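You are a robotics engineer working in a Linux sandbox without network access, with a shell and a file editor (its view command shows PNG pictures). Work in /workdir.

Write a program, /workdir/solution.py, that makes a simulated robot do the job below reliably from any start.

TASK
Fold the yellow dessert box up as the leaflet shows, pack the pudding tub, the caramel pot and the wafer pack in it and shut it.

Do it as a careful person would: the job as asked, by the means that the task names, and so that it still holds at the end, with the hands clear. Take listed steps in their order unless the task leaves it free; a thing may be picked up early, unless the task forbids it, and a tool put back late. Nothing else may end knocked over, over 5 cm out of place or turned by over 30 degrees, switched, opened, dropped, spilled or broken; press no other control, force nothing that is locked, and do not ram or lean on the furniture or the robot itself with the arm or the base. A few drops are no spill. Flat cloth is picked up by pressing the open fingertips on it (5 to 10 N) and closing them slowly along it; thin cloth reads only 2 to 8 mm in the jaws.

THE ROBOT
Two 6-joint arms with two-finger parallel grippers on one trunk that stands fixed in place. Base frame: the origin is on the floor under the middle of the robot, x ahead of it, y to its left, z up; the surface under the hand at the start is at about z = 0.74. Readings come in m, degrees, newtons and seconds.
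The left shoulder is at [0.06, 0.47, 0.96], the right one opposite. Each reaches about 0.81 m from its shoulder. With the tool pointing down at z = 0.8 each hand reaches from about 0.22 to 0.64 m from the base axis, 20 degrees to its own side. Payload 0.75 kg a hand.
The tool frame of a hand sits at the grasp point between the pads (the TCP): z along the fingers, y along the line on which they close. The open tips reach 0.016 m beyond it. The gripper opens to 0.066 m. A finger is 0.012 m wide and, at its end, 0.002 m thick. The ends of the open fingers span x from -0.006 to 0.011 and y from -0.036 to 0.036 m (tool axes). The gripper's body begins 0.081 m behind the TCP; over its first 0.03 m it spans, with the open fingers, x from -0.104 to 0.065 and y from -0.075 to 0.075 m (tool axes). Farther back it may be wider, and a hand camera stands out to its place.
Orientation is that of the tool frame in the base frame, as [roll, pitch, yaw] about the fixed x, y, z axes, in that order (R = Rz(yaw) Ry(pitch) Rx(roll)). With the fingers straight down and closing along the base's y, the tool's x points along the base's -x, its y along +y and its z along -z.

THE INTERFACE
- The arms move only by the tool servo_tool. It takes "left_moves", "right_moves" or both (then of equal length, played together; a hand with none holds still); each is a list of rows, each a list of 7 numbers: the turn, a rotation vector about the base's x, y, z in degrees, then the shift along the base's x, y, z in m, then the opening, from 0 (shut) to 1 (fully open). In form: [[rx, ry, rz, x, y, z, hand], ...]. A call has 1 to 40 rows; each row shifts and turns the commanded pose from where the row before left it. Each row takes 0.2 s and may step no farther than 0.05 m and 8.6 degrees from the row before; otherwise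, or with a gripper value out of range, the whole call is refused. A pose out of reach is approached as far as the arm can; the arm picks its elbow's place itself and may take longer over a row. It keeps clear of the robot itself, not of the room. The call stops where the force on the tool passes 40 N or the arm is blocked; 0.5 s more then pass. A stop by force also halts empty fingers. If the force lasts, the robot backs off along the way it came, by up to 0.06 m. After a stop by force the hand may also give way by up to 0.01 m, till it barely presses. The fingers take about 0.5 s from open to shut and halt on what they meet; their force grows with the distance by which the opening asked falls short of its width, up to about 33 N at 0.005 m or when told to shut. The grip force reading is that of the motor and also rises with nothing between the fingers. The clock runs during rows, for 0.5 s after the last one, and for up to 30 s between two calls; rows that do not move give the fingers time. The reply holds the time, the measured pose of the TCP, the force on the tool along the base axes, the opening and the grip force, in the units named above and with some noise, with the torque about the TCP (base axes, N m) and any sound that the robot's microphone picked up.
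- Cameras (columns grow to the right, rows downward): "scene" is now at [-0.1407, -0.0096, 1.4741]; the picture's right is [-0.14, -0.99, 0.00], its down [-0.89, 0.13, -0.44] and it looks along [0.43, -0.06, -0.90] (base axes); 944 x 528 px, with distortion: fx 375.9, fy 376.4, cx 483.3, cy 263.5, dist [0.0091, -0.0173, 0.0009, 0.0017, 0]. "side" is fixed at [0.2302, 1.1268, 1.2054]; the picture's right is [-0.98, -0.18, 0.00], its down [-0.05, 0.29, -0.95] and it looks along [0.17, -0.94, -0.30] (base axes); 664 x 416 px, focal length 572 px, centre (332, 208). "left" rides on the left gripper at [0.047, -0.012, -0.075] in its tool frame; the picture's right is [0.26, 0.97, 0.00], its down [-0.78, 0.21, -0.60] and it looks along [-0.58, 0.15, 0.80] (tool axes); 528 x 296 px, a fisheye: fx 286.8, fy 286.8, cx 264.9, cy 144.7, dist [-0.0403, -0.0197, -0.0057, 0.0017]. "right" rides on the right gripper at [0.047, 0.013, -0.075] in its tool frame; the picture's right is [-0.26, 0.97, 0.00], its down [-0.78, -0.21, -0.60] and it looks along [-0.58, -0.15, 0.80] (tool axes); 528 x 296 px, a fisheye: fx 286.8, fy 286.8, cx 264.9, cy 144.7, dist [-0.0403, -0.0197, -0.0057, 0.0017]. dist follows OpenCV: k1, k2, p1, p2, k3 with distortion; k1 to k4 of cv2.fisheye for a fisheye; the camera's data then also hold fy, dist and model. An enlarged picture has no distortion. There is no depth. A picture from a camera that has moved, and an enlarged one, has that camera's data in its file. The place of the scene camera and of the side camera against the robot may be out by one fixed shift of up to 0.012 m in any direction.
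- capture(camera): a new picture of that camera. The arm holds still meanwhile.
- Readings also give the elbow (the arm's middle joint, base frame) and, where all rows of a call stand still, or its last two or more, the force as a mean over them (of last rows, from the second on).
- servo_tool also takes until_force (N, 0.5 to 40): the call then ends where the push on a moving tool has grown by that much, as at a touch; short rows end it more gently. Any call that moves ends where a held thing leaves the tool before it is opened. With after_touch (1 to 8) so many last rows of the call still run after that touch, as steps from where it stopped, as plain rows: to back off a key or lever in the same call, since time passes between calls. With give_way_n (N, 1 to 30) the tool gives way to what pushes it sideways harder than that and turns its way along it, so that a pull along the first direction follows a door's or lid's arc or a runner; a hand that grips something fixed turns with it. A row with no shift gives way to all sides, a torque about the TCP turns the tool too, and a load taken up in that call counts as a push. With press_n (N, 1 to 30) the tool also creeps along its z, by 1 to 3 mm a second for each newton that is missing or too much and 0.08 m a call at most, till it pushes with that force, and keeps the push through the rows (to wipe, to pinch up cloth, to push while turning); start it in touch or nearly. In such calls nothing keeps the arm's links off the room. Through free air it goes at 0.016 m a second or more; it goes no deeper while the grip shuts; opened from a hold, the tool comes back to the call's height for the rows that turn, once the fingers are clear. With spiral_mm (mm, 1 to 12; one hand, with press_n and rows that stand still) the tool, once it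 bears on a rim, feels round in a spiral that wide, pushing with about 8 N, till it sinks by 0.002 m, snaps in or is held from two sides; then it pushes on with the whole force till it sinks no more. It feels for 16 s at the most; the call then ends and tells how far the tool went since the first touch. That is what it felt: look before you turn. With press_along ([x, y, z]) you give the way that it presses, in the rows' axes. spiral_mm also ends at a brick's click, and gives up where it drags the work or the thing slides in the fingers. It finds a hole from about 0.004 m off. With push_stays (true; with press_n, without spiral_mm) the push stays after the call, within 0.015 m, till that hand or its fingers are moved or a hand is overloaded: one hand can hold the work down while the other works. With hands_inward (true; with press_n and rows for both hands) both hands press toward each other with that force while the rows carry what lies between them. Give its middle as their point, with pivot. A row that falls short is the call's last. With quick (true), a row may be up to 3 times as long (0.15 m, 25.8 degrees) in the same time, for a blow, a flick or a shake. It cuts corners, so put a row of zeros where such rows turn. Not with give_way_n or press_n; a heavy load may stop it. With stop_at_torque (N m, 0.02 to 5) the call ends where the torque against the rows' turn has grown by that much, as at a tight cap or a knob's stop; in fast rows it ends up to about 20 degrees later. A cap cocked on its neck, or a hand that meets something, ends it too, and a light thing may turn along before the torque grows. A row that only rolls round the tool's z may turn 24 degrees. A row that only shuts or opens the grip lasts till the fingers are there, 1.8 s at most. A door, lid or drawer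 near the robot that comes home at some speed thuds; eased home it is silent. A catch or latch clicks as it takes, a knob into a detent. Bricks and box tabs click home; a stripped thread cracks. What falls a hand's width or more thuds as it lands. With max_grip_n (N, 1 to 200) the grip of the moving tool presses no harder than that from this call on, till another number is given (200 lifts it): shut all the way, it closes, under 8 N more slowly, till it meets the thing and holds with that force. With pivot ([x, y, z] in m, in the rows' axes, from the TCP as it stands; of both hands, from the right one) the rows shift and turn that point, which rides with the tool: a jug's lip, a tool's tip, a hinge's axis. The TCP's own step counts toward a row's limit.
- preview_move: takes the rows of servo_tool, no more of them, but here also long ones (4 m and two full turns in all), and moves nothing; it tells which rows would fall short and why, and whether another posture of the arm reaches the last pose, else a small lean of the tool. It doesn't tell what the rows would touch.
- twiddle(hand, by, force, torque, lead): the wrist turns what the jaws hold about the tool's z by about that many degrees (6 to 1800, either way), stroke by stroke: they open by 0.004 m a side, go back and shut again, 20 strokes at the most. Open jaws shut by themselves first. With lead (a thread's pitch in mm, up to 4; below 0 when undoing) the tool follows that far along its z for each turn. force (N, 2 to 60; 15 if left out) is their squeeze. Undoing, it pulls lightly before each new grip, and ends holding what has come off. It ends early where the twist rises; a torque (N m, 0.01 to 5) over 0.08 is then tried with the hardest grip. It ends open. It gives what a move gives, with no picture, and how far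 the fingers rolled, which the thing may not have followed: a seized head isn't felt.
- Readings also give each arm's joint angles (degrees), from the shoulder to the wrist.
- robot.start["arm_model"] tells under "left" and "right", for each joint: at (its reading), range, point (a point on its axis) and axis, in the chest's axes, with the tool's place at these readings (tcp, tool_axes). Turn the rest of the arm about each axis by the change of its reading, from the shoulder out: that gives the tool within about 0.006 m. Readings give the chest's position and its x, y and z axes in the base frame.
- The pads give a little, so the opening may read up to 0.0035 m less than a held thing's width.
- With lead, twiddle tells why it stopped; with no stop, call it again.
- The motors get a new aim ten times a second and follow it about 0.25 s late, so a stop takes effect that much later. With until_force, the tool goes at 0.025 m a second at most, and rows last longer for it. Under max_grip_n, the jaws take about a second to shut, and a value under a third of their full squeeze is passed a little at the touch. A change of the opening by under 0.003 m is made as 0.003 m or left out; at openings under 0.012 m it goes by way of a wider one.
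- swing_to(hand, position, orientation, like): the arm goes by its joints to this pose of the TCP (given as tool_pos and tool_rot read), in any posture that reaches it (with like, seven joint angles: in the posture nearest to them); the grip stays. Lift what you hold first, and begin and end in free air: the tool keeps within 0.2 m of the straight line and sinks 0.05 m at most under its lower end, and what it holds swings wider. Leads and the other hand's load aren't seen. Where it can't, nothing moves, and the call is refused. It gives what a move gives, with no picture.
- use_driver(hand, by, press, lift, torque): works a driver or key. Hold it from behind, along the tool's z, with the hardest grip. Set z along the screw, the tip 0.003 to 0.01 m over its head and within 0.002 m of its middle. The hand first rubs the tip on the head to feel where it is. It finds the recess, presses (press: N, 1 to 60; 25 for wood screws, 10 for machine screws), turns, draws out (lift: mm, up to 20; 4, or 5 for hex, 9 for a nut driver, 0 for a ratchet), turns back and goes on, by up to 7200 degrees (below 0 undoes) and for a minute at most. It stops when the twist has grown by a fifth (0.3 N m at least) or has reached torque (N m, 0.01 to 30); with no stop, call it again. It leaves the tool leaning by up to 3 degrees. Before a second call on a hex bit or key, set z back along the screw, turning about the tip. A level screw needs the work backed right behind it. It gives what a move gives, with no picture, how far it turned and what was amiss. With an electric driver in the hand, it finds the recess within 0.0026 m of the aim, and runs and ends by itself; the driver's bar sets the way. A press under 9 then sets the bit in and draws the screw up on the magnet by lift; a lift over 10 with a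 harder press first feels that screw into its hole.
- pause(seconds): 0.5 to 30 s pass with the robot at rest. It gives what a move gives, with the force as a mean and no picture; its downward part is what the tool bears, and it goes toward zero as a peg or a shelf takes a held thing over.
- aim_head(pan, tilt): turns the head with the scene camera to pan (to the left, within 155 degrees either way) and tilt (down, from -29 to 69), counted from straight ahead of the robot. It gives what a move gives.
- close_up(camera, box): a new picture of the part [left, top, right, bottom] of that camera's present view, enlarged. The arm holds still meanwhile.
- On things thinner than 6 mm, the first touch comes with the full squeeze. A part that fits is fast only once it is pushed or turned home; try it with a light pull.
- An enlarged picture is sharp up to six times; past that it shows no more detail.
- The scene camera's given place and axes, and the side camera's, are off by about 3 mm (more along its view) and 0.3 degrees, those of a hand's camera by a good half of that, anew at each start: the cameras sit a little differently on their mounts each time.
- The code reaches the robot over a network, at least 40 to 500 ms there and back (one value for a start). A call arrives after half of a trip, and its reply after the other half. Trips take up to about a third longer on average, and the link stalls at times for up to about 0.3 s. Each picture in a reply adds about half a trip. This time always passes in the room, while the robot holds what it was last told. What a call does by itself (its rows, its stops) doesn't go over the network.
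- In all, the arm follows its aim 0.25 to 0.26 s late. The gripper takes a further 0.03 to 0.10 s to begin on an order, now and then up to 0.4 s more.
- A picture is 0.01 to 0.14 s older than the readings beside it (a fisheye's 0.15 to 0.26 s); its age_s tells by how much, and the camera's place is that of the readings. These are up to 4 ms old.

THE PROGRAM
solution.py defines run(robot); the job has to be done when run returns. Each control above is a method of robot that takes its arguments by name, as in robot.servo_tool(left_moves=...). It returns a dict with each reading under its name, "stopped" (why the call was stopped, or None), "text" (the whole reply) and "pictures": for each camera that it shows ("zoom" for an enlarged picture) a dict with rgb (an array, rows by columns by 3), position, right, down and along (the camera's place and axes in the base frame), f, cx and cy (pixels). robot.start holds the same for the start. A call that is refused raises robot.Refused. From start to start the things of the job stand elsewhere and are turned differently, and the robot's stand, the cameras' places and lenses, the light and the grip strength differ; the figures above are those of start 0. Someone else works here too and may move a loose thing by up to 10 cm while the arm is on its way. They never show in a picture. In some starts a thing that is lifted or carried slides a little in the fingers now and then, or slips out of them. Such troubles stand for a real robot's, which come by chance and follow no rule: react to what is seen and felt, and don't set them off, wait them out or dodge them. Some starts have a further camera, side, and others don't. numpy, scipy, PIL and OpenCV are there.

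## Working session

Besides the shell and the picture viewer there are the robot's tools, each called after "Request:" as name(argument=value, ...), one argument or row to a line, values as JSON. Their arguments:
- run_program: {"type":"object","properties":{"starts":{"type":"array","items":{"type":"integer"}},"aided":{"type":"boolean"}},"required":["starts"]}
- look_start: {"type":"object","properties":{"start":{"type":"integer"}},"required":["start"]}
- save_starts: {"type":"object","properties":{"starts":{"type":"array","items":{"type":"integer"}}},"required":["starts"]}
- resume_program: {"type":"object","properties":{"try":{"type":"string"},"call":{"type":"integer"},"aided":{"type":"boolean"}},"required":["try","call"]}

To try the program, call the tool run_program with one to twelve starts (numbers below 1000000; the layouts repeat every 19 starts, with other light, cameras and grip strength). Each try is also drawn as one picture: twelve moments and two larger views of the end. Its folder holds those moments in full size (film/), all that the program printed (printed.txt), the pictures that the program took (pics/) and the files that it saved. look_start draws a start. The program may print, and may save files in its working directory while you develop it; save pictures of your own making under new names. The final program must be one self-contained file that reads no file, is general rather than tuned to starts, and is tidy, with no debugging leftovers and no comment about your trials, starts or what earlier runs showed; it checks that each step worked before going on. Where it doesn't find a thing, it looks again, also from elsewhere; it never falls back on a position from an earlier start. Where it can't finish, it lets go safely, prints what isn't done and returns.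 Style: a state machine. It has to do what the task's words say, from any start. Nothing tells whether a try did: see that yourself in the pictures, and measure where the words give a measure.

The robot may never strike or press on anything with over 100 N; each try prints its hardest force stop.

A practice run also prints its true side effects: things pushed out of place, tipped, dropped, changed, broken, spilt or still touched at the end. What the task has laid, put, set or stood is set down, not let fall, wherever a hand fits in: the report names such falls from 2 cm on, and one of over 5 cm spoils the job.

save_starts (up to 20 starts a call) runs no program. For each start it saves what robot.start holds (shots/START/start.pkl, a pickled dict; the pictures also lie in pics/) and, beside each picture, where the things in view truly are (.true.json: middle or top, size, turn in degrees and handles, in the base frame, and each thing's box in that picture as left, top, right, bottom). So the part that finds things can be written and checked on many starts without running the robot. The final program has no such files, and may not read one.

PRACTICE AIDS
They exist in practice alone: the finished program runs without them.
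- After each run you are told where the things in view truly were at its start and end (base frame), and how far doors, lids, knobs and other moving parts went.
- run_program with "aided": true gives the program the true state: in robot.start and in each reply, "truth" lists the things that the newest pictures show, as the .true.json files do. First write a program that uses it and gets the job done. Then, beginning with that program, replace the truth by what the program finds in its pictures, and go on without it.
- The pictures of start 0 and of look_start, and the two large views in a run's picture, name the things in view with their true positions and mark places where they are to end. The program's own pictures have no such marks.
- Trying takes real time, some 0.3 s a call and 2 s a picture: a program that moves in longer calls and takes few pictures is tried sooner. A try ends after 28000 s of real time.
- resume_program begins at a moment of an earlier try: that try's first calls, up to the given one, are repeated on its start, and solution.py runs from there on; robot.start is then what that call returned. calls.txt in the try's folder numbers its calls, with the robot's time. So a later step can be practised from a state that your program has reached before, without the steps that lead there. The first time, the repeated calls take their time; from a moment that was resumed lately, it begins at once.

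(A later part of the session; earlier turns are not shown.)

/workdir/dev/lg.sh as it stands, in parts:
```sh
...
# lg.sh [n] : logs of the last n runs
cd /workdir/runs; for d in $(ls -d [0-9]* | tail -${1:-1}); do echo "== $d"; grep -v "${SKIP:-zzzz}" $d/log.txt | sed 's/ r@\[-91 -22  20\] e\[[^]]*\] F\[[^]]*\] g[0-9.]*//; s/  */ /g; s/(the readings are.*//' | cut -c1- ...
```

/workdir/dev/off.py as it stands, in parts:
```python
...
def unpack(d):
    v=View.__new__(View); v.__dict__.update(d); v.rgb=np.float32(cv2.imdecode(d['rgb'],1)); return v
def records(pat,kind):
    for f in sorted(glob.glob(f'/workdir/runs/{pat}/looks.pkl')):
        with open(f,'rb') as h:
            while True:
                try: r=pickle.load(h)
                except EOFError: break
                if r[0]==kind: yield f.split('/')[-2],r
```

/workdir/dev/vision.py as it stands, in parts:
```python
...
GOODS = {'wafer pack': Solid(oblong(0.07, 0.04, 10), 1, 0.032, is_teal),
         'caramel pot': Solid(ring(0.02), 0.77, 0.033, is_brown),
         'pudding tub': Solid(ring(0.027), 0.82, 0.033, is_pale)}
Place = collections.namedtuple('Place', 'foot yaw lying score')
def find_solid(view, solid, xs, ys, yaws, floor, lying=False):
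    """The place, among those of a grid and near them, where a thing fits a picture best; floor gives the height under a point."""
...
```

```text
truly, at the start (base frame, m): yellow dessert box middle [0.387, -0.207, 0.757], turned -178.0 degrees; pudding tub middle [0.462, 0.164, 0.772], turned -69.0 degrees; yellow dessert box inside top [0.387, -0.209, 0.759], turned -178.0 degrees; caramel pot middle [0.346, 0.167, 0.772], turned 179.0 degrees; wafer pack middle [0.324, 0.101, 0.772], turned -174.0 degrees; yellow dessert box right side middle [0.272, -0.21, 0.757], turned to 0.0 degrees (shut 90.0, open 0.0); yellow dessert box right front ear middle [0.269, -0.118, 0.757], turned to -0.0 degrees (shut 90.0, open 0.0); yellow dessert box front wall middle [0.385, -0.116, 0.757], turned to -0.0 degrees (shut 90.0, open 0.0); white prep board middle [0.387, -0.209, 0.748], turned -88.0 degrees; yellow dessert box wall top middle [0.384, -0.089, 0.757], turned to -0.0 degrees (shut 90.0, open 0.0); yellow dessert box right back ear middle [0.274, -0.301, 0.757], turned to 0.0 degrees (shut 90.0, open 0.0); yellow dessert box back wall middle [0.39, -0.298, 0.757], turned to -0.0 degrees (shut 90.0, open 0.0); yellow dessert box inner wall middle [0.383, -0.062, 0.757], turned to 0.0 degrees (shut 90.0, open 0.0); yellow dessert box left side middle [0.503, -0.204, 0.757], turned to 0.0 degrees (shut 90.0, open 0.0); yellow dessert box left front ear middle [0.5, -0.111, 0.757], turned to -0.0 degrees (shut 90.0, open 0.0); yellow dessert box right lid wing middle [0.288, -0.389, 0.757], turned to 0.0 degrees (shut 90.0, open 0.0)
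truly, at the end (base frame, m): yellow dessert box middle [0.392, 0.006, 0.757], turned -178.0 degrees; pudding tub middle [0.346, 0.005, 0.775], turned -65.0 degrees; yellow dessert box inside top [0.393, 0.004, 0.759], turned -178.0 degrees; caramel pot middle [0.393, -0.015, 0.775], turned 180.0 degrees; wafer pack middle [0.44, 0.0, 0.775], turned -88.0 degrees; white prep board middle [0.387, -0.208, 0.748], turned -88.0 degrees; yellow dessert box wall top middle [0.39, 0.07, 0.806], turned to 87.9 degrees (shut 90.0, open 0.0); yellow dessert box right front ear middle [0.328, 0.067, 0.782], turned to 89.6 degrees (shut 90.0, open 0.0); yellow dessert box front wall middle [0.39, 0.073, 0.782], turned to 89.4 degrees (shut 90.0, open 0.0); yellow dessert box right back ear middle [0.33, -0.059, 0.782], turned to 90.2 degrees (shut 90.0, open 0.0); yellow dessert box inner wall middle [0.39, 0.066, 0.782], turned to 91.2 degrees (shut 90.0, open 0.0); yellow dessert box back wall middle [0.395, -0.062, 0.782], turned to 87.5 degrees (shut 90.0, open 0.0); yellow dessert box lid flap middle [0.391, 0.061, 0.784], turned to 86.3 degrees (shut 90.0, open 0.0); yellow dessert box left front ear middle [0.453, 0.072, 0.782], turned to 89.6 degrees (shut 90.0, open 0.0)
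truly, parts that move: yellow dessert box right side turns from 90 (shut) to 0 (open) degrees: 0 at the start, 0 to 147.5 on the way, 89.7 at the end; yellow dessert box right front ear turns from 90 (shut) to 0 (open) degrees: -0 at the start, -29.1 to 140.2 on the way, 89.6 at the end; yellow dessert box front wall turns from 90 (shut) to 0 (open) degrees: -0 at the start, -1.1 to 91 on the way, 89.4 at the end; yellow dessert box wall top turns from 90 (shut) to 0 (open) degrees: -0 at the start, -0 to 96.6 on the way, 87.9 at the end; yellow dessert box right back ear turns from 90 (shut) to 0 (open) degrees: 0 at the start, -29 to 171.1 on the way, 90.2 at the end; yellow dessert box back wall turns from 90 (shut) to 0 (open) degrees: -0 at the start, -3.4 to 90.7 on the way, 87.5 at the end; yellow dessert box inner wall turns from 90 (shut) to 0 (open) degrees: 0 at the start, 0 to 109.3 on the way, 91.2 at the end; yellow dessert box left side turns from 90 (shut) to 0 (open) degrees: 0 at the start, 0 to 143.4 on the way, 89.7 at the end
clear_space: the pudding tub is no longer where it was
The box is folded, packed and shut.
done 451 {'clear space': 4, 'fold wing -1': 2, 'fold wing 1': 2}

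start 34: the program ran to its end; ended at 215 s after 90 calls; force stops 0; side effects: none; picture: runs/076_start34/film.png
truly, at the start (base frame, m): yellow dessert box middle [0.443, 0.005, 0.757], turned -180.0 degrees; pudding tub middle [0.447, 0.232, 0.772], turned 92.0 degrees; yellow dessert box inside top [0.443, 0.004, 0.759], turned -180.0 degrees; caramel pot middle [0.326, 0.236, 0.772], turned 46.0 degrees; wafer pack middle [0.515, 0.339, 0.772], turned 1.0 degrees; yellow dessert box right side middle [0.327, 0.005, 0.757], turned to 0.0 degrees (shut 90.0, open 0.0); yellow dessert box right back ear middle [0.328, -0.086, 0.757], turned to 0.0 degrees (shut 90.0, open 0.0); yellow dessert box right front ear middle [0.326, 0.097, 0.757], turned to -0.0 degrees (shut 90.0, open 0.0); yellow dessert box right lid wing middle [0.339, -0.174, 0.757], turned to 0.0 degrees (shut 90.0, open 0.0); yellow dessert box back wall middle [0.443, -0.085, 0.757], turned to -0.0 degrees (shut 90.0, open 0.0); white prep board middle [0.443, 0.004, 0.748], turned -90.0 degrees; yellow dessert box front wall middle [0.442, 0.096, 0.757], turned to -0.0 degrees (shut 90.0, open 0.0); yellow dessert box inner wall middle [0.442, 0.151, 0.757], turned to 0.0 degrees (shut 90.0, open 0.0); yellow dessert box wall top middle [0.442, 0.124, 0.757], turned to -0.0 degrees (shut 90.0, open 0.0); yellow dessert box lid middle [0.444, -0.171, 0.757], turned to 0.0 degrees (shut 90.0, open 0.0); yellow dessert box left side middle [0.558, 0.006, 0.757], turned to 0.0 degrees (shut 90.0, open 0.0)
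truly, at the end (base frame, m): yellow dessert box middle [0.407, -0.08, 0.757], turned -176.0 degrees; pudding tub middle [0.447, 0.232, 0.772], turned 92.0 degrees; yellow dessert box inside top [0.407, -0.081, 0.759], turned -176.0 degrees; caramel pot middle [0.326, 0.236, 0.772], turned 46.0 degrees; wafer pack middle [0.515, 0.339, 0.772], turned 1.0 degrees; yellow dessert box lid flap middle [0.426, -0.336, 0.757], turned to 0.0 degrees (shut 90.0, open 0.0); yellow dessert box right lid wing middle [0.316, -0.266, 0.758], turned to 0.0 degrees (shut 90.0, open 0.0); yellow dessert box lid middle [0.42, -0.256, 0.757], turned to 0.0 degrees (shut 90.0, open 0.0); yellow dessert box right back ear middle [0.299, -0.178, 0.758], turned to 0.0 degrees (shut 90.0, open 0.0); yellow dessert box left lid wing middle [0.525, -0.251, 0.757], turned to 0.0 degrees (shut 90.0, open 0.0); yellow dessert box back wall middle [0.414, -0.17, 0.757], turned to -0.0 degrees (shut 90.0, open 0.0); yellow dessert box left back ear middle [0.529, -0.162, 0.758], turned to 0.0 degrees (shut 90.0, open 0.0); yellow dessert box right side middle [0.292, -0.088, 0.758], turned to 0.0 degrees (shut 90.0, open 0.0); yellow dessert box inner wall middle [0.397, 0.065, 0.758], turned to 0.0 degrees (shut 90.0, open 0.0)
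truly, parts that move: yellow dessert box right side turns from 90 (shut) to 0 (open) degrees: 0 at the start, 0 to 0 on the way, 0 at the end; yellow dessert box right back ear turns from 90 (shut) to 0 (open) degrees: 0 at the start, 0 to 0 on the way, 0 at the end; yellow dessert box right front ear turns from 90 (shut) to 0 (open) degrees: -0 at the start, -0 to -0 on the way, 0 at the end; yellow dessert box right lid wing turns from 90 (shut) to 0 (open) degrees: 0 at the start, 0 to 0 on the way, 0 at the end; yellow dessert box back wall turns from 90 (shut) to 0 (open) degrees: -0 at the start, -0 to -0 on the way, -0 at the end; yellow dessert box front wall turns from 90 (shut) to 0 (open) degrees: -0 at the start, -0 to -0 on the way, 0 at the end; yellow dessert box inner wall turns from 90 (shut) to 0 (open) degrees: 0 at the start, 0 to 0 on the way, 0 at the end; yellow dessert box wall top turns from 90 (shut) to 0 (open) degrees: -0 at the start, -0 to -0 on the way, 0 at the end
Not done: overhang and all that follows (6 tries to slide the blank over the edge were not enough).
overhang 90 {'slide the blank over the edge': 7}

start 35: the program ran to its end; ended at 1051 s after 464 calls; force stops 0; side effects: none; picture: runs/076_start35/film.png
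truly, at the start (base frame, m): yellow dessert box middle [0.441, -0.11, 0.757], turned 180.0 degrees; pudding tub middle [0.354, 0.209, 0.772], turned 73.0 degrees; yellow dessert box inside top [0.441, -0.112, 0.759], turned 180.0 degrees; caramel pot middle [0.569, 0.117, 0.772], turned -13.0 degrees; wafer pack middle [0.552, 0.214, 0.772], turned 165.0 degrees; yellow dessert box right side middle [0.325, -0.109, 0.757], turned to 0.0 degrees (shut 90.0, open 0.0); yellow dessert box right front ear middle [0.326, -0.017, 0.757], turned to -0.0 degrees (shut 90.0, open 0.0); yellow dessert box front wall middle [0.441, -0.019, 0.757], turned to -0.0 degrees (shut 90.0, open 0.0); yellow dessert box right back ear middle [0.325, -0.2, 0.757], turned to 0.0 degrees (shut 90.0, open 0.0); white prep board middle [0.441, -0.112, 0.748], turned -90.0 degrees; yellow dessert box wall top middle [0.441, 0.008, 0.757], turned to -0.0 degrees (shut 90.0, open 0.0); yellow dessert box inner wall middle [0.442, 0.035, 0.757], turned to 0.0 degrees (shut 90.0, open 0.0); yellow dessert box back wall middle [0.441, -0.201, 0.757], turned to -0.0 degrees (shut 90.0, open 0.0); yellow dessert box right lid wing middle [0.335, -0.289, 0.757], turned to 0.0 degrees (shut 90.0, open 0.0); yellow dessert box left side middle [0.557, -0.11, 0.757], turned to 0.0 degrees (shut 90.0, open 0.0); yellow dessert box left front ear middle [0.557, -0.018, 0.757], turned to -0.0 degrees (shut 90.0, open 0.0)
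truly, at the end (base frame, m): yellow dessert box middle [0.388, 0.007, 0.757], turned -179.0 degrees; pudding tub middle [0.34, 0.005, 0.775], turned 73.0 degrees; yellow dessert box inside top [0.388, 0.005, 0.759], turned -179.0 degrees; caramel pot middle [0.388, -0.018, 0.775], turned -12.0 degrees; wafer pack middle [0.435, -0.003, 0.775], turned -89.0 degrees; white prep board middle [0.441, -0.111, 0.748], turned -90.0 degrees; yellow dessert box wall top middle [0.387, 0.071, 0.806], turned to 83.5 degrees (shut 90.0, open 0.0); yellow dessert box right front ear middle [0.325, 0.07, 0.782], turned to 89.6 degrees (shut 90.0, open 0.0); yellow dessert box front wall middle [0.387, 0.074, 0.782], turned to 89.4 degrees (shut 90.0, open 0.0); yellow dessert box right back ear middle [0.324, -0.057, 0.782], turned to 90.0 degrees (shut 90.0, open 0.0); yellow dessert box back wall middle [0.388, -0.061, 0.782], turned to 87.5 degrees (shut 90.0, open 0.0); yellow dessert box inner wall middle [0.387, 0.067, 0.783], turned to 95.6 degrees (shut 90.0, open 0.0); yellow dessert box lid flap middle [0.387, 0.062, 0.783], turned to 85.8 degrees (shut 90.0, open 0.0); yellow dessert box left front ear middle [0.45, 0.071, 0.782], turned to 89.6 degrees (shut 90.0, open 0.0); yellow dessert box left back ear middle [0.453, -0.055, 0.782], turned to 90.1 degrees (shut 90.0, open 0.0)
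truly, parts that move: yellow dessert box right side turns from 90 (shut) to 0 (open) degrees: 0 at the start, 0 to 148.2 on the way, 89.8 at the end; yellow dessert box right front ear turns from 90 (shut) to 0 (open) degrees: -0 at the start, -31.7 to 140.8 on the way, 89.6 at the end; yellow dessert box front wall turns from 90 (shut) to 0 (open) degrees: -0 at the start, -0 to 91 on the way, 89.4 at the end; yellow dessert box right back ear turns from 90 (shut) to 0 (open) degrees: 0 at the start, -31.6 to 168.7 on the way, 90 at the end; yellow dessert box wall top turns from 90 (shut) to 0 (open) degrees: -0 at the start, -0 to 96.4 on the way, 83.5 at the end; yellow dessert box inner wall turns from 90 (shut) to 0 (open) degrees: 0 at the start, 0 to 108.5 on the way, 95.6 at the end; yellow dessert box back wall turns from 90 (shut) to 0 (open) degrees: -0 at the start, -3.5 to 90.7 on the way, 87.5 at the end; yellow dessert box right lid wing turns from 90 (shut) to 0 (open) degrees: 0 at the start, -0.2 to 172 on the way, 92.5 at the end
The box is folded, packed and shut.
done 464 {'clear space': 3, 'fold wing -1': 2, 'fold wing 1': 2}

start 37: the program ran to its end; ended at 1136 s after 481 calls; force stops 0; side effects: none; picture: runs/076_start37/film.png
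truly, at the start (base frame, m): yellow dessert box middle [0.493, -0.149, 0.757], turned 179.0 degrees; pudding tub middle [0.417, 0.075, 0.772], turned 164.0 degrees; yellow dessert box inside top [0.493, -0.15, 0.759], turned 179.0 degrees; caramel pot middle [0.411, 0.222, 0.772], turned 12.0 degrees; wafer pack middle [0.488, 0.105, 0.772], turned 97.0 degrees; yellow dessert box right side middle [0.378, -0.147, 0.757], turned to 0.0 degrees (shut 90.0, open 0.0); yellow dessert box right front ear middle [0.379, -0.055, 0.757], turned to -0.0 degrees (shut 90.0, open 0.0); yellow dessert box right back ear middle [0.377, -0.237, 0.757], turned to 0.0 degrees (shut 90.0, open 0.0); yellow dessert box front wall middle [0.495, -0.058, 0.757], turned to -0.0 degrees (shut 90.0, open 0.0); white prep board middle [0.493, -0.15, 0.748], turned -91.0 degrees; yellow dessert box wall top middle [0.495, -0.031, 0.757], turned to -0.0 degrees (shut 90.0, open 0.0); yellow dessert box inner wall middle [0.495, -0.004, 0.757], turned to 0.0 degrees (shut 90.0, open 0.0); yellow dessert box back wall middle [0.492, -0.239, 0.757], turned to -0.0 degrees (shut 90.0, open 0.0); yellow dessert box right lid wing middle [0.386, -0.326, 0.757], turned to 0.0 degrees (shut 90.0, open 0.0); yellow dessert box lid middle [0.491, -0.325, 0.757], turned to 0.0 degrees (shut 90.0, open 0.0); yellow dessert box left side middle [0.609, -0.15, 0.757], turned to 0.0 degrees (shut 90.0, open 0.0)
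truly, at the end (base frame, m): yellow dessert box middle [0.412, 0.032, 0.757], turned -179.0 degrees; pudding tub middle [0.363, 0.03, 0.775], turned 166.0 degrees; yellow dessert box inside top [0.412, 0.03, 0.759], turned -179.0 degrees; caramel pot middle [0.414, 0.01, 0.775], turned 12.0 degrees; wafer pack middle [0.459, 0.022, 0.775], turned 91.0 degrees; yellow dessert box wall top middle [0.41, 0.095, 0.806], turned to 83.1 degrees (shut 90.0, open 0.0); yellow dessert box right front ear middle [0.348, 0.094, 0.782], turned to 89.6 degrees (shut 90.0, open 0.0); yellow dessert box front wall middle [0.41, 0.098, 0.782], turned to 89.4 degrees (shut 90.0, open 0.0); white prep board middle [0.493, -0.15, 0.748], turned -91.0 degrees; yellow dessert box inner wall middle [0.41, 0.091, 0.783], turned to 95.9 degrees (shut 90.0, open 0.0); yellow dessert box lid flap middle [0.41, 0.087, 0.781], turned to 85.2 degrees (shut 90.0, open 0.0); yellow dessert box left front ear middle [0.473, 0.096, 0.782], turned to 89.6 degrees (shut 90.0, open 0.0); yellow dessert box right back ear middle [0.349, -0.033, 0.782], turned to 89.9 degrees (shut 90.0, open 0.0)
truly, parts that move: yellow dessert box right side turns from 90 (shut) to 0 (open) degrees: 0 at the start, -1.3 to 147.5 on the way, 89.8 at the end; yellow dessert box right front ear turns from 90 (shut) to 0 (open) degrees: -0 at the start, -29.2 to 138.4 on the way, 89.6 at the end; yellow dessert box right back ear turns from 90 (shut) to 0 (open) degrees: 0 at the start, -29.1 to 171.5 on the way, 89.9 at the end; yellow dessert box front wall turns from 90 (shut) to 0 (open) degrees: -0 at the start, -0 to 90.9 on the way, 89.4 at the end; yellow dessert box wall top turns from 90 (shut) to 0 (open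) degrees: -0 at the start, -0 to 96.8 on the way, 83.1 at the end; yellow dessert box inner wall turns from 90 (shut) to 0 (open) degrees: 0 at the start, 0 to 108.5 on the way, 95.9 at the end; yellow dessert box back wall turns from 90 (shut) to 0 (open) degrees: -0 at the start, -3.4 to 90.7 on the way, 90.7 at the end; yellow dessert box right lid wing turns from 90 (shut) to 0 (open) degrees: 0 at the start, -0.2 to 172 on the way, 91.2 at the end
The box is folded, packed and shut.
done 481 {'clear space': 3, 'roll the inner wall': 2, 'fold wing -1': 2, 'fold wing 1': 2}
```

```bash
cd /workdir/dev; for k in 29 34; do echo == $k; cut -c1-170 ../runs/076_start$k/log.txt | head -40; done; tail -14 ../runs/076_start31/log.txt | cut -c1-200; grep -c . ../runs/076_*/log.txt | tr '\n' ' '; grep -H "^>\|!" ../runs/076_*/log.txt | grep -v "fold wing -\?1 1\|clear space\|left the\|start29\|start34" | sed 's#../runs/076_##; s#/log.txt##' | cut -c1-170
```

```text
== 29
   cal bias [-3.1 -0.7] res 17 4.7
   board [ 428.9 -170.9] 0.3 s0.83 end 0.605 [0.  0.8]
     waf(0.464,0.187) s0.86 d[1.4 1.6] car(0.598,0.141) s0.84 d[16.4  3.4] pud(0.411,0.084) s0.75 d[0.4 0. ]
[41] survey 0.429 -0.170 0.5 
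     hand: waf(0.463,0.185) s0.69 d[0.4 0. ] moved[-1.  -1.6]
[63] clear_space 0.429 -0.169 0.5 
     waf(0.462,0.293) s0.82 d[1.9 1.8]
> clear space 1
     hand: None
[69] clear_space 0.429 -0.169 0.5 
     pud(0.411,0.084) s0.75 d[0.4 0.1]
> clear space 2
     hand: None
> recover 1
[75] clear_space 0.429 -0.169 0.5 
     pud(0.411,0.084) s0.76 d[0.4 0.1]
> clear space 3
     hand: pud(0.413,0.085) s0.60 d[1.8 0.5] moved[1.4 0.4]
[95] clear_space 0.429 -0.169 0.5 
> clear space 4
     hand: waf(0.459,0.292) s0.79 d[-1.1  0.6] moved[-3.  -1.2]
[115] clear_space 0.429 -0.169 0.5 
     waf(0.463,0.289) s0.82 d[2.1 2. ]
> clear space 5
     hand: None
> recover 2
[121] clear_space 0.429 -0.169 0.5 
     waf(0.516,0.343) s0.82 d[2.  2.1]
> clear space 6
     hand: waf(0.514,0.342) s0.75 d[0.  1.1] moved[-2. -1.]
[141] clear_space 0.429 -0.169 0.5 
> clear space 7
     hand: waf(0.518,0.341) s0.78 d[-0.9  0.6] moved[-2. -1.]
[160] clear_space 0.429 -0.169 0.5 
     waf(0.523,0.340) s0.82 d[1.7 2. ]
> clear space 8
     hand: waf(0.520,0.339) s0.77 d[-0.7  1. ] moved[-2.4 -1. ]
[178] clear_space 0.429 -0.169 0.5 
     waf(0.522,0.339) s0.82 d[0.5 1. ]
> clear space 9
== 34
   cal bias [-0.7  0.2] res 17 3.7
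   board [442.3   3.2] 0.0 s0.82 end 0.581 
     waf(0.515,0.340) s0.85 d[1.  0.4] car(0.326,0.237) s0.83 d[0.8 0.4] pud(0.446,0.231) s0.76 d[-0.4 -1. ]
[41] survey 0.442 0.005 0.3 
[47] overhang 0.404 -0.068 4.5 
> slide the blank over the edge 1
[55] overhang 0.404 -0.075 4.8 
> slide the blank over the edge 2
[63] overhang 0.399 -0.074 4.8 
> slide the blank over the edge 3
[70] overhang 0.406 -0.078 4.5 
> slide the blank over the edge 4
[79] overhang 0.396 -0.070 4.1 
> slide the blank over the edge 5
[88] overhang 0.407 -0.080 4.0 
END overhang 90 259
     waf(0.440,-0.013) s0.89 d[0.8 1.3] car(0.447,0.039,L) s0.57 d[-159.4 -253.7] pud(0.350,0.288) s0.78 d[0.9 1. ]
> pack the caramel pot 3
> recover 3
[381] pack 0.395 -0.006 -0.9  B=34 L=18 Fl=56 Wn=93 Wf=92
     waf(0.440,-0.013) s0.89 d[0.8 1.3] car(0.444,0.039,L) s0.57 d[-162.8 -254.5] pud(0.350,0.288) s0.77 d[0.9 1. ]
> pack the caramel pot 4
> recover 4
[383] pack 0.395 -0.006 -0.9  B=34 L=18 Fl=56 Wn=93 Wf=92
     waf(0.440,-0.013) s0.88 d[0.8 1.3] car(0.444,0.039,L) s0.56 d[-162.4 -254.3] pud(0.350,0.288) s0.78 d[0.9 1. ]
> pack the caramel pot 5
> recover 5
[385] pack 0.395 -0.006 -0.9  B=34 L=18 Fl=56 Wn=93 Wf=92
     waf(0.440,-0.013) s0.89 d[0.8 0.9] car(0.445,0.039,L) s0.59 d[-161.6 -254.1] pud(0.350,0.288) s0.78 d[0.9 1. ]
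END pack 387 1277
../runs/076_start20/log.txt:53 ../runs/076_start22/log.txt:44 ../runs/076_start24/log.txt:52 ../runs/076_start25/log.txt:43 ../runs/076_start28/log.txt:41 ../runs/076_start29/log.txt:51 ../runs/076_start31/log.txt:66 ../runs/076_start32/log.txt:52 ../runs/076_start33/log.txt:54 ../runs/076_start34/log.txt:16 ../runs/076_start35/log.txt:52 ../runs/076_start37/log.txt:52 start24:> slide the tray to the right 1
start24:> pack the pudding tub 1
start31:> pack the caramel pot 1
start31:> recover 1
start31:> pack the caramel pot 2
start31:> recover 2
start31:> pack the caramel pot 3
start31:> recover 3
start31:> pack the caramel pot 4
start31:> recover 4
start31:> pack the caramel pot 5
start31:> recover 5
start37:> roll the inner wall 1
```

```bash
cd /workdir/dev; cat off.py; cat > an41.py <<'E'
from off import *
rows=[]
for run,r in records('06*','hand')+records('07*','hand'):
    _,n,name,pv,last,bias,seen=r; v=unpack(pv); last=Place(*last); span=np.arange(-.012,.013,.004); solid=GOODS[name]
    yaws=np.arange(0,360,30) if last.lying else [0] if solid.round else np.arange(0,180,15)
    p=find_solid(v,solid,last.foot[0]+span,last.foot[1]+span,yaws,lambda xy:np.full(len(xy),last.foot[2]),last.lying)
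    t=seen.get(name); off=np.linalg.norm(last.foot[:2]-t['centre'][:2]-bias/1000)*1000 if t else 999
    rows.append((off>10,name[:3],round(p.score,2),round(last.score,2),run[:3]+run[9:],n,round(off),None if p.foot is None else round(1000*np.linalg.norm(p.foot-last.foot),1)))
for k in('waf','car','pud'): print(k,'present',sorted((r[2],r[-1]) for r in rows if r[1]==k and not r[0])[:6],max(r[-1] or 0 for r in rows if r[1]==k and not r[0]))
for r in rows: r[0] and print(r)
E
OMP_NUM_THREADS=1 python an41.py | sed 's/np.float64//g'
```

```text
"""offline helpers: records from looks.pkl"""
import pickle,glob,cv2,numpy as np,os,sys
src=''.join(open(f'/workdir/dev/{f}.py').read() for f in('core','model','vision','eyes','act','carry','job')); exec(src)
np.set_printoptions(precision=1,suppress=True,linewidth=200)
def unpack(d):
    v=View.__new__(View); v.__dict__.update(d); v.rgb=np.float32(cv2.imdecode(d['rgb'],1)); return v
def records(pat,kind):
    for f in sorted(glob.glob(f'/workdir/runs/{pat}/looks.pkl')):
        with open(f,'rb') as h:
            while True:
                try: r=pickle.load(h)
                except EOFError: break
                if r[0]==kind: yield f.split('/')[-2],rTraceback (most recent call last):
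  File "/workdir/dev/an41.py", line 3, in <module>
    for run,r in records('06*','hand')+records('07*','hand'):
                 ~~~~~~~~~~~~~~~~~~~~~^~~~~~~~~~~~~~~~~~~~~~
TypeError: unsupported operand type(s) for +: 'generator' and 'generator'
```

```bash
cd /workdir; wc -l dev/*.py | tail -80; cat dev/b.sh
```

```text
    16 dev/an12.py
    27 dev/an13.py
    22 dev/an14.py
    15 dev/an15.py
    10 dev/an16.py
    11 dev/an17.py
    16 dev/an18.py
    17 dev/an19.py
    17 dev/an20.py
    22 dev/an21.py
    13 dev/an22.py
    20 dev/an23.py
    37 dev/an24.py
    20 dev/an25.py
    13 dev/an26.py
    14 dev/an27.py
    12 dev/an30.py
    10 dev/an31.py
    19 dev/an32.py
     4 dev/an33.py
    14 dev/an34.py
    20 dev/an4.py
    26 dev/an40.py
    10 dev/an41.py
    29 dev/an5.py
    29 dev/an9.py
    85 dev/bot.py
   163 dev/carry.py
   312 dev/core.py
   268 dev/core_v1.py
   168 dev/dbg.py
   110 dev/dbg_v1.py
    30 dev/e1.py
    18 dev/e10.py
    25 dev/e11.py
    27 dev/e12.py
    34 dev/e13.py
    14 dev/e14.py
    15 dev/e15.py
    19 dev/e16.py
     8 dev/e17.py
     7 dev/e18.py
     7 dev/e19.py
    24 dev/e2.py
     7 dev/e20.py
     6 dev/e21.py
    12 dev/e22.py
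    12 dev/e23.py
    10 dev/e24.py
     6 dev/e25.py
     6 dev/e26.py
    10 dev/e27.py
    15 dev/e28.py
    22 dev/e29.py
     8 dev/e3.py
    13 dev/e30.py
    13 dev/e31.py
    15 dev/e4.py
    19 dev/e5.py
    17 dev/e6.py
    11 dev/e7.py
    20 dev/e8.py
    26 dev/e9.py
   118 dev/eyes.py
    36 dev/fake.py
   307 dev/job.py
    28 dev/kin.py
    78 dev/lib0.py
    12 dev/looks.py
    17 dev/mkset.py
   133 dev/model.py
    12 dev/mont.py
    13 dev/off.py
    14 dev/ov.py
    21 dev/rect.py
     0 dev/snaps.py
     2 dev/sub.py
    74 dev/vis0.py
   401 dev/vision.py
  4452 total
#!/bin/bash
# b.sh 'python settings' : build the dev solution
cd /workdir/dev; echo "$1" > /tmp/set.py; cat core.py model.py vision.py eyes.py act.py carry.py job.py dbg.py /tmp/set.py > ../solution.py; python -m pyflakes ../solution.py 2>/dev/null | head; python -c "compile(open('../solution.py').read(),'s','exec')"
```

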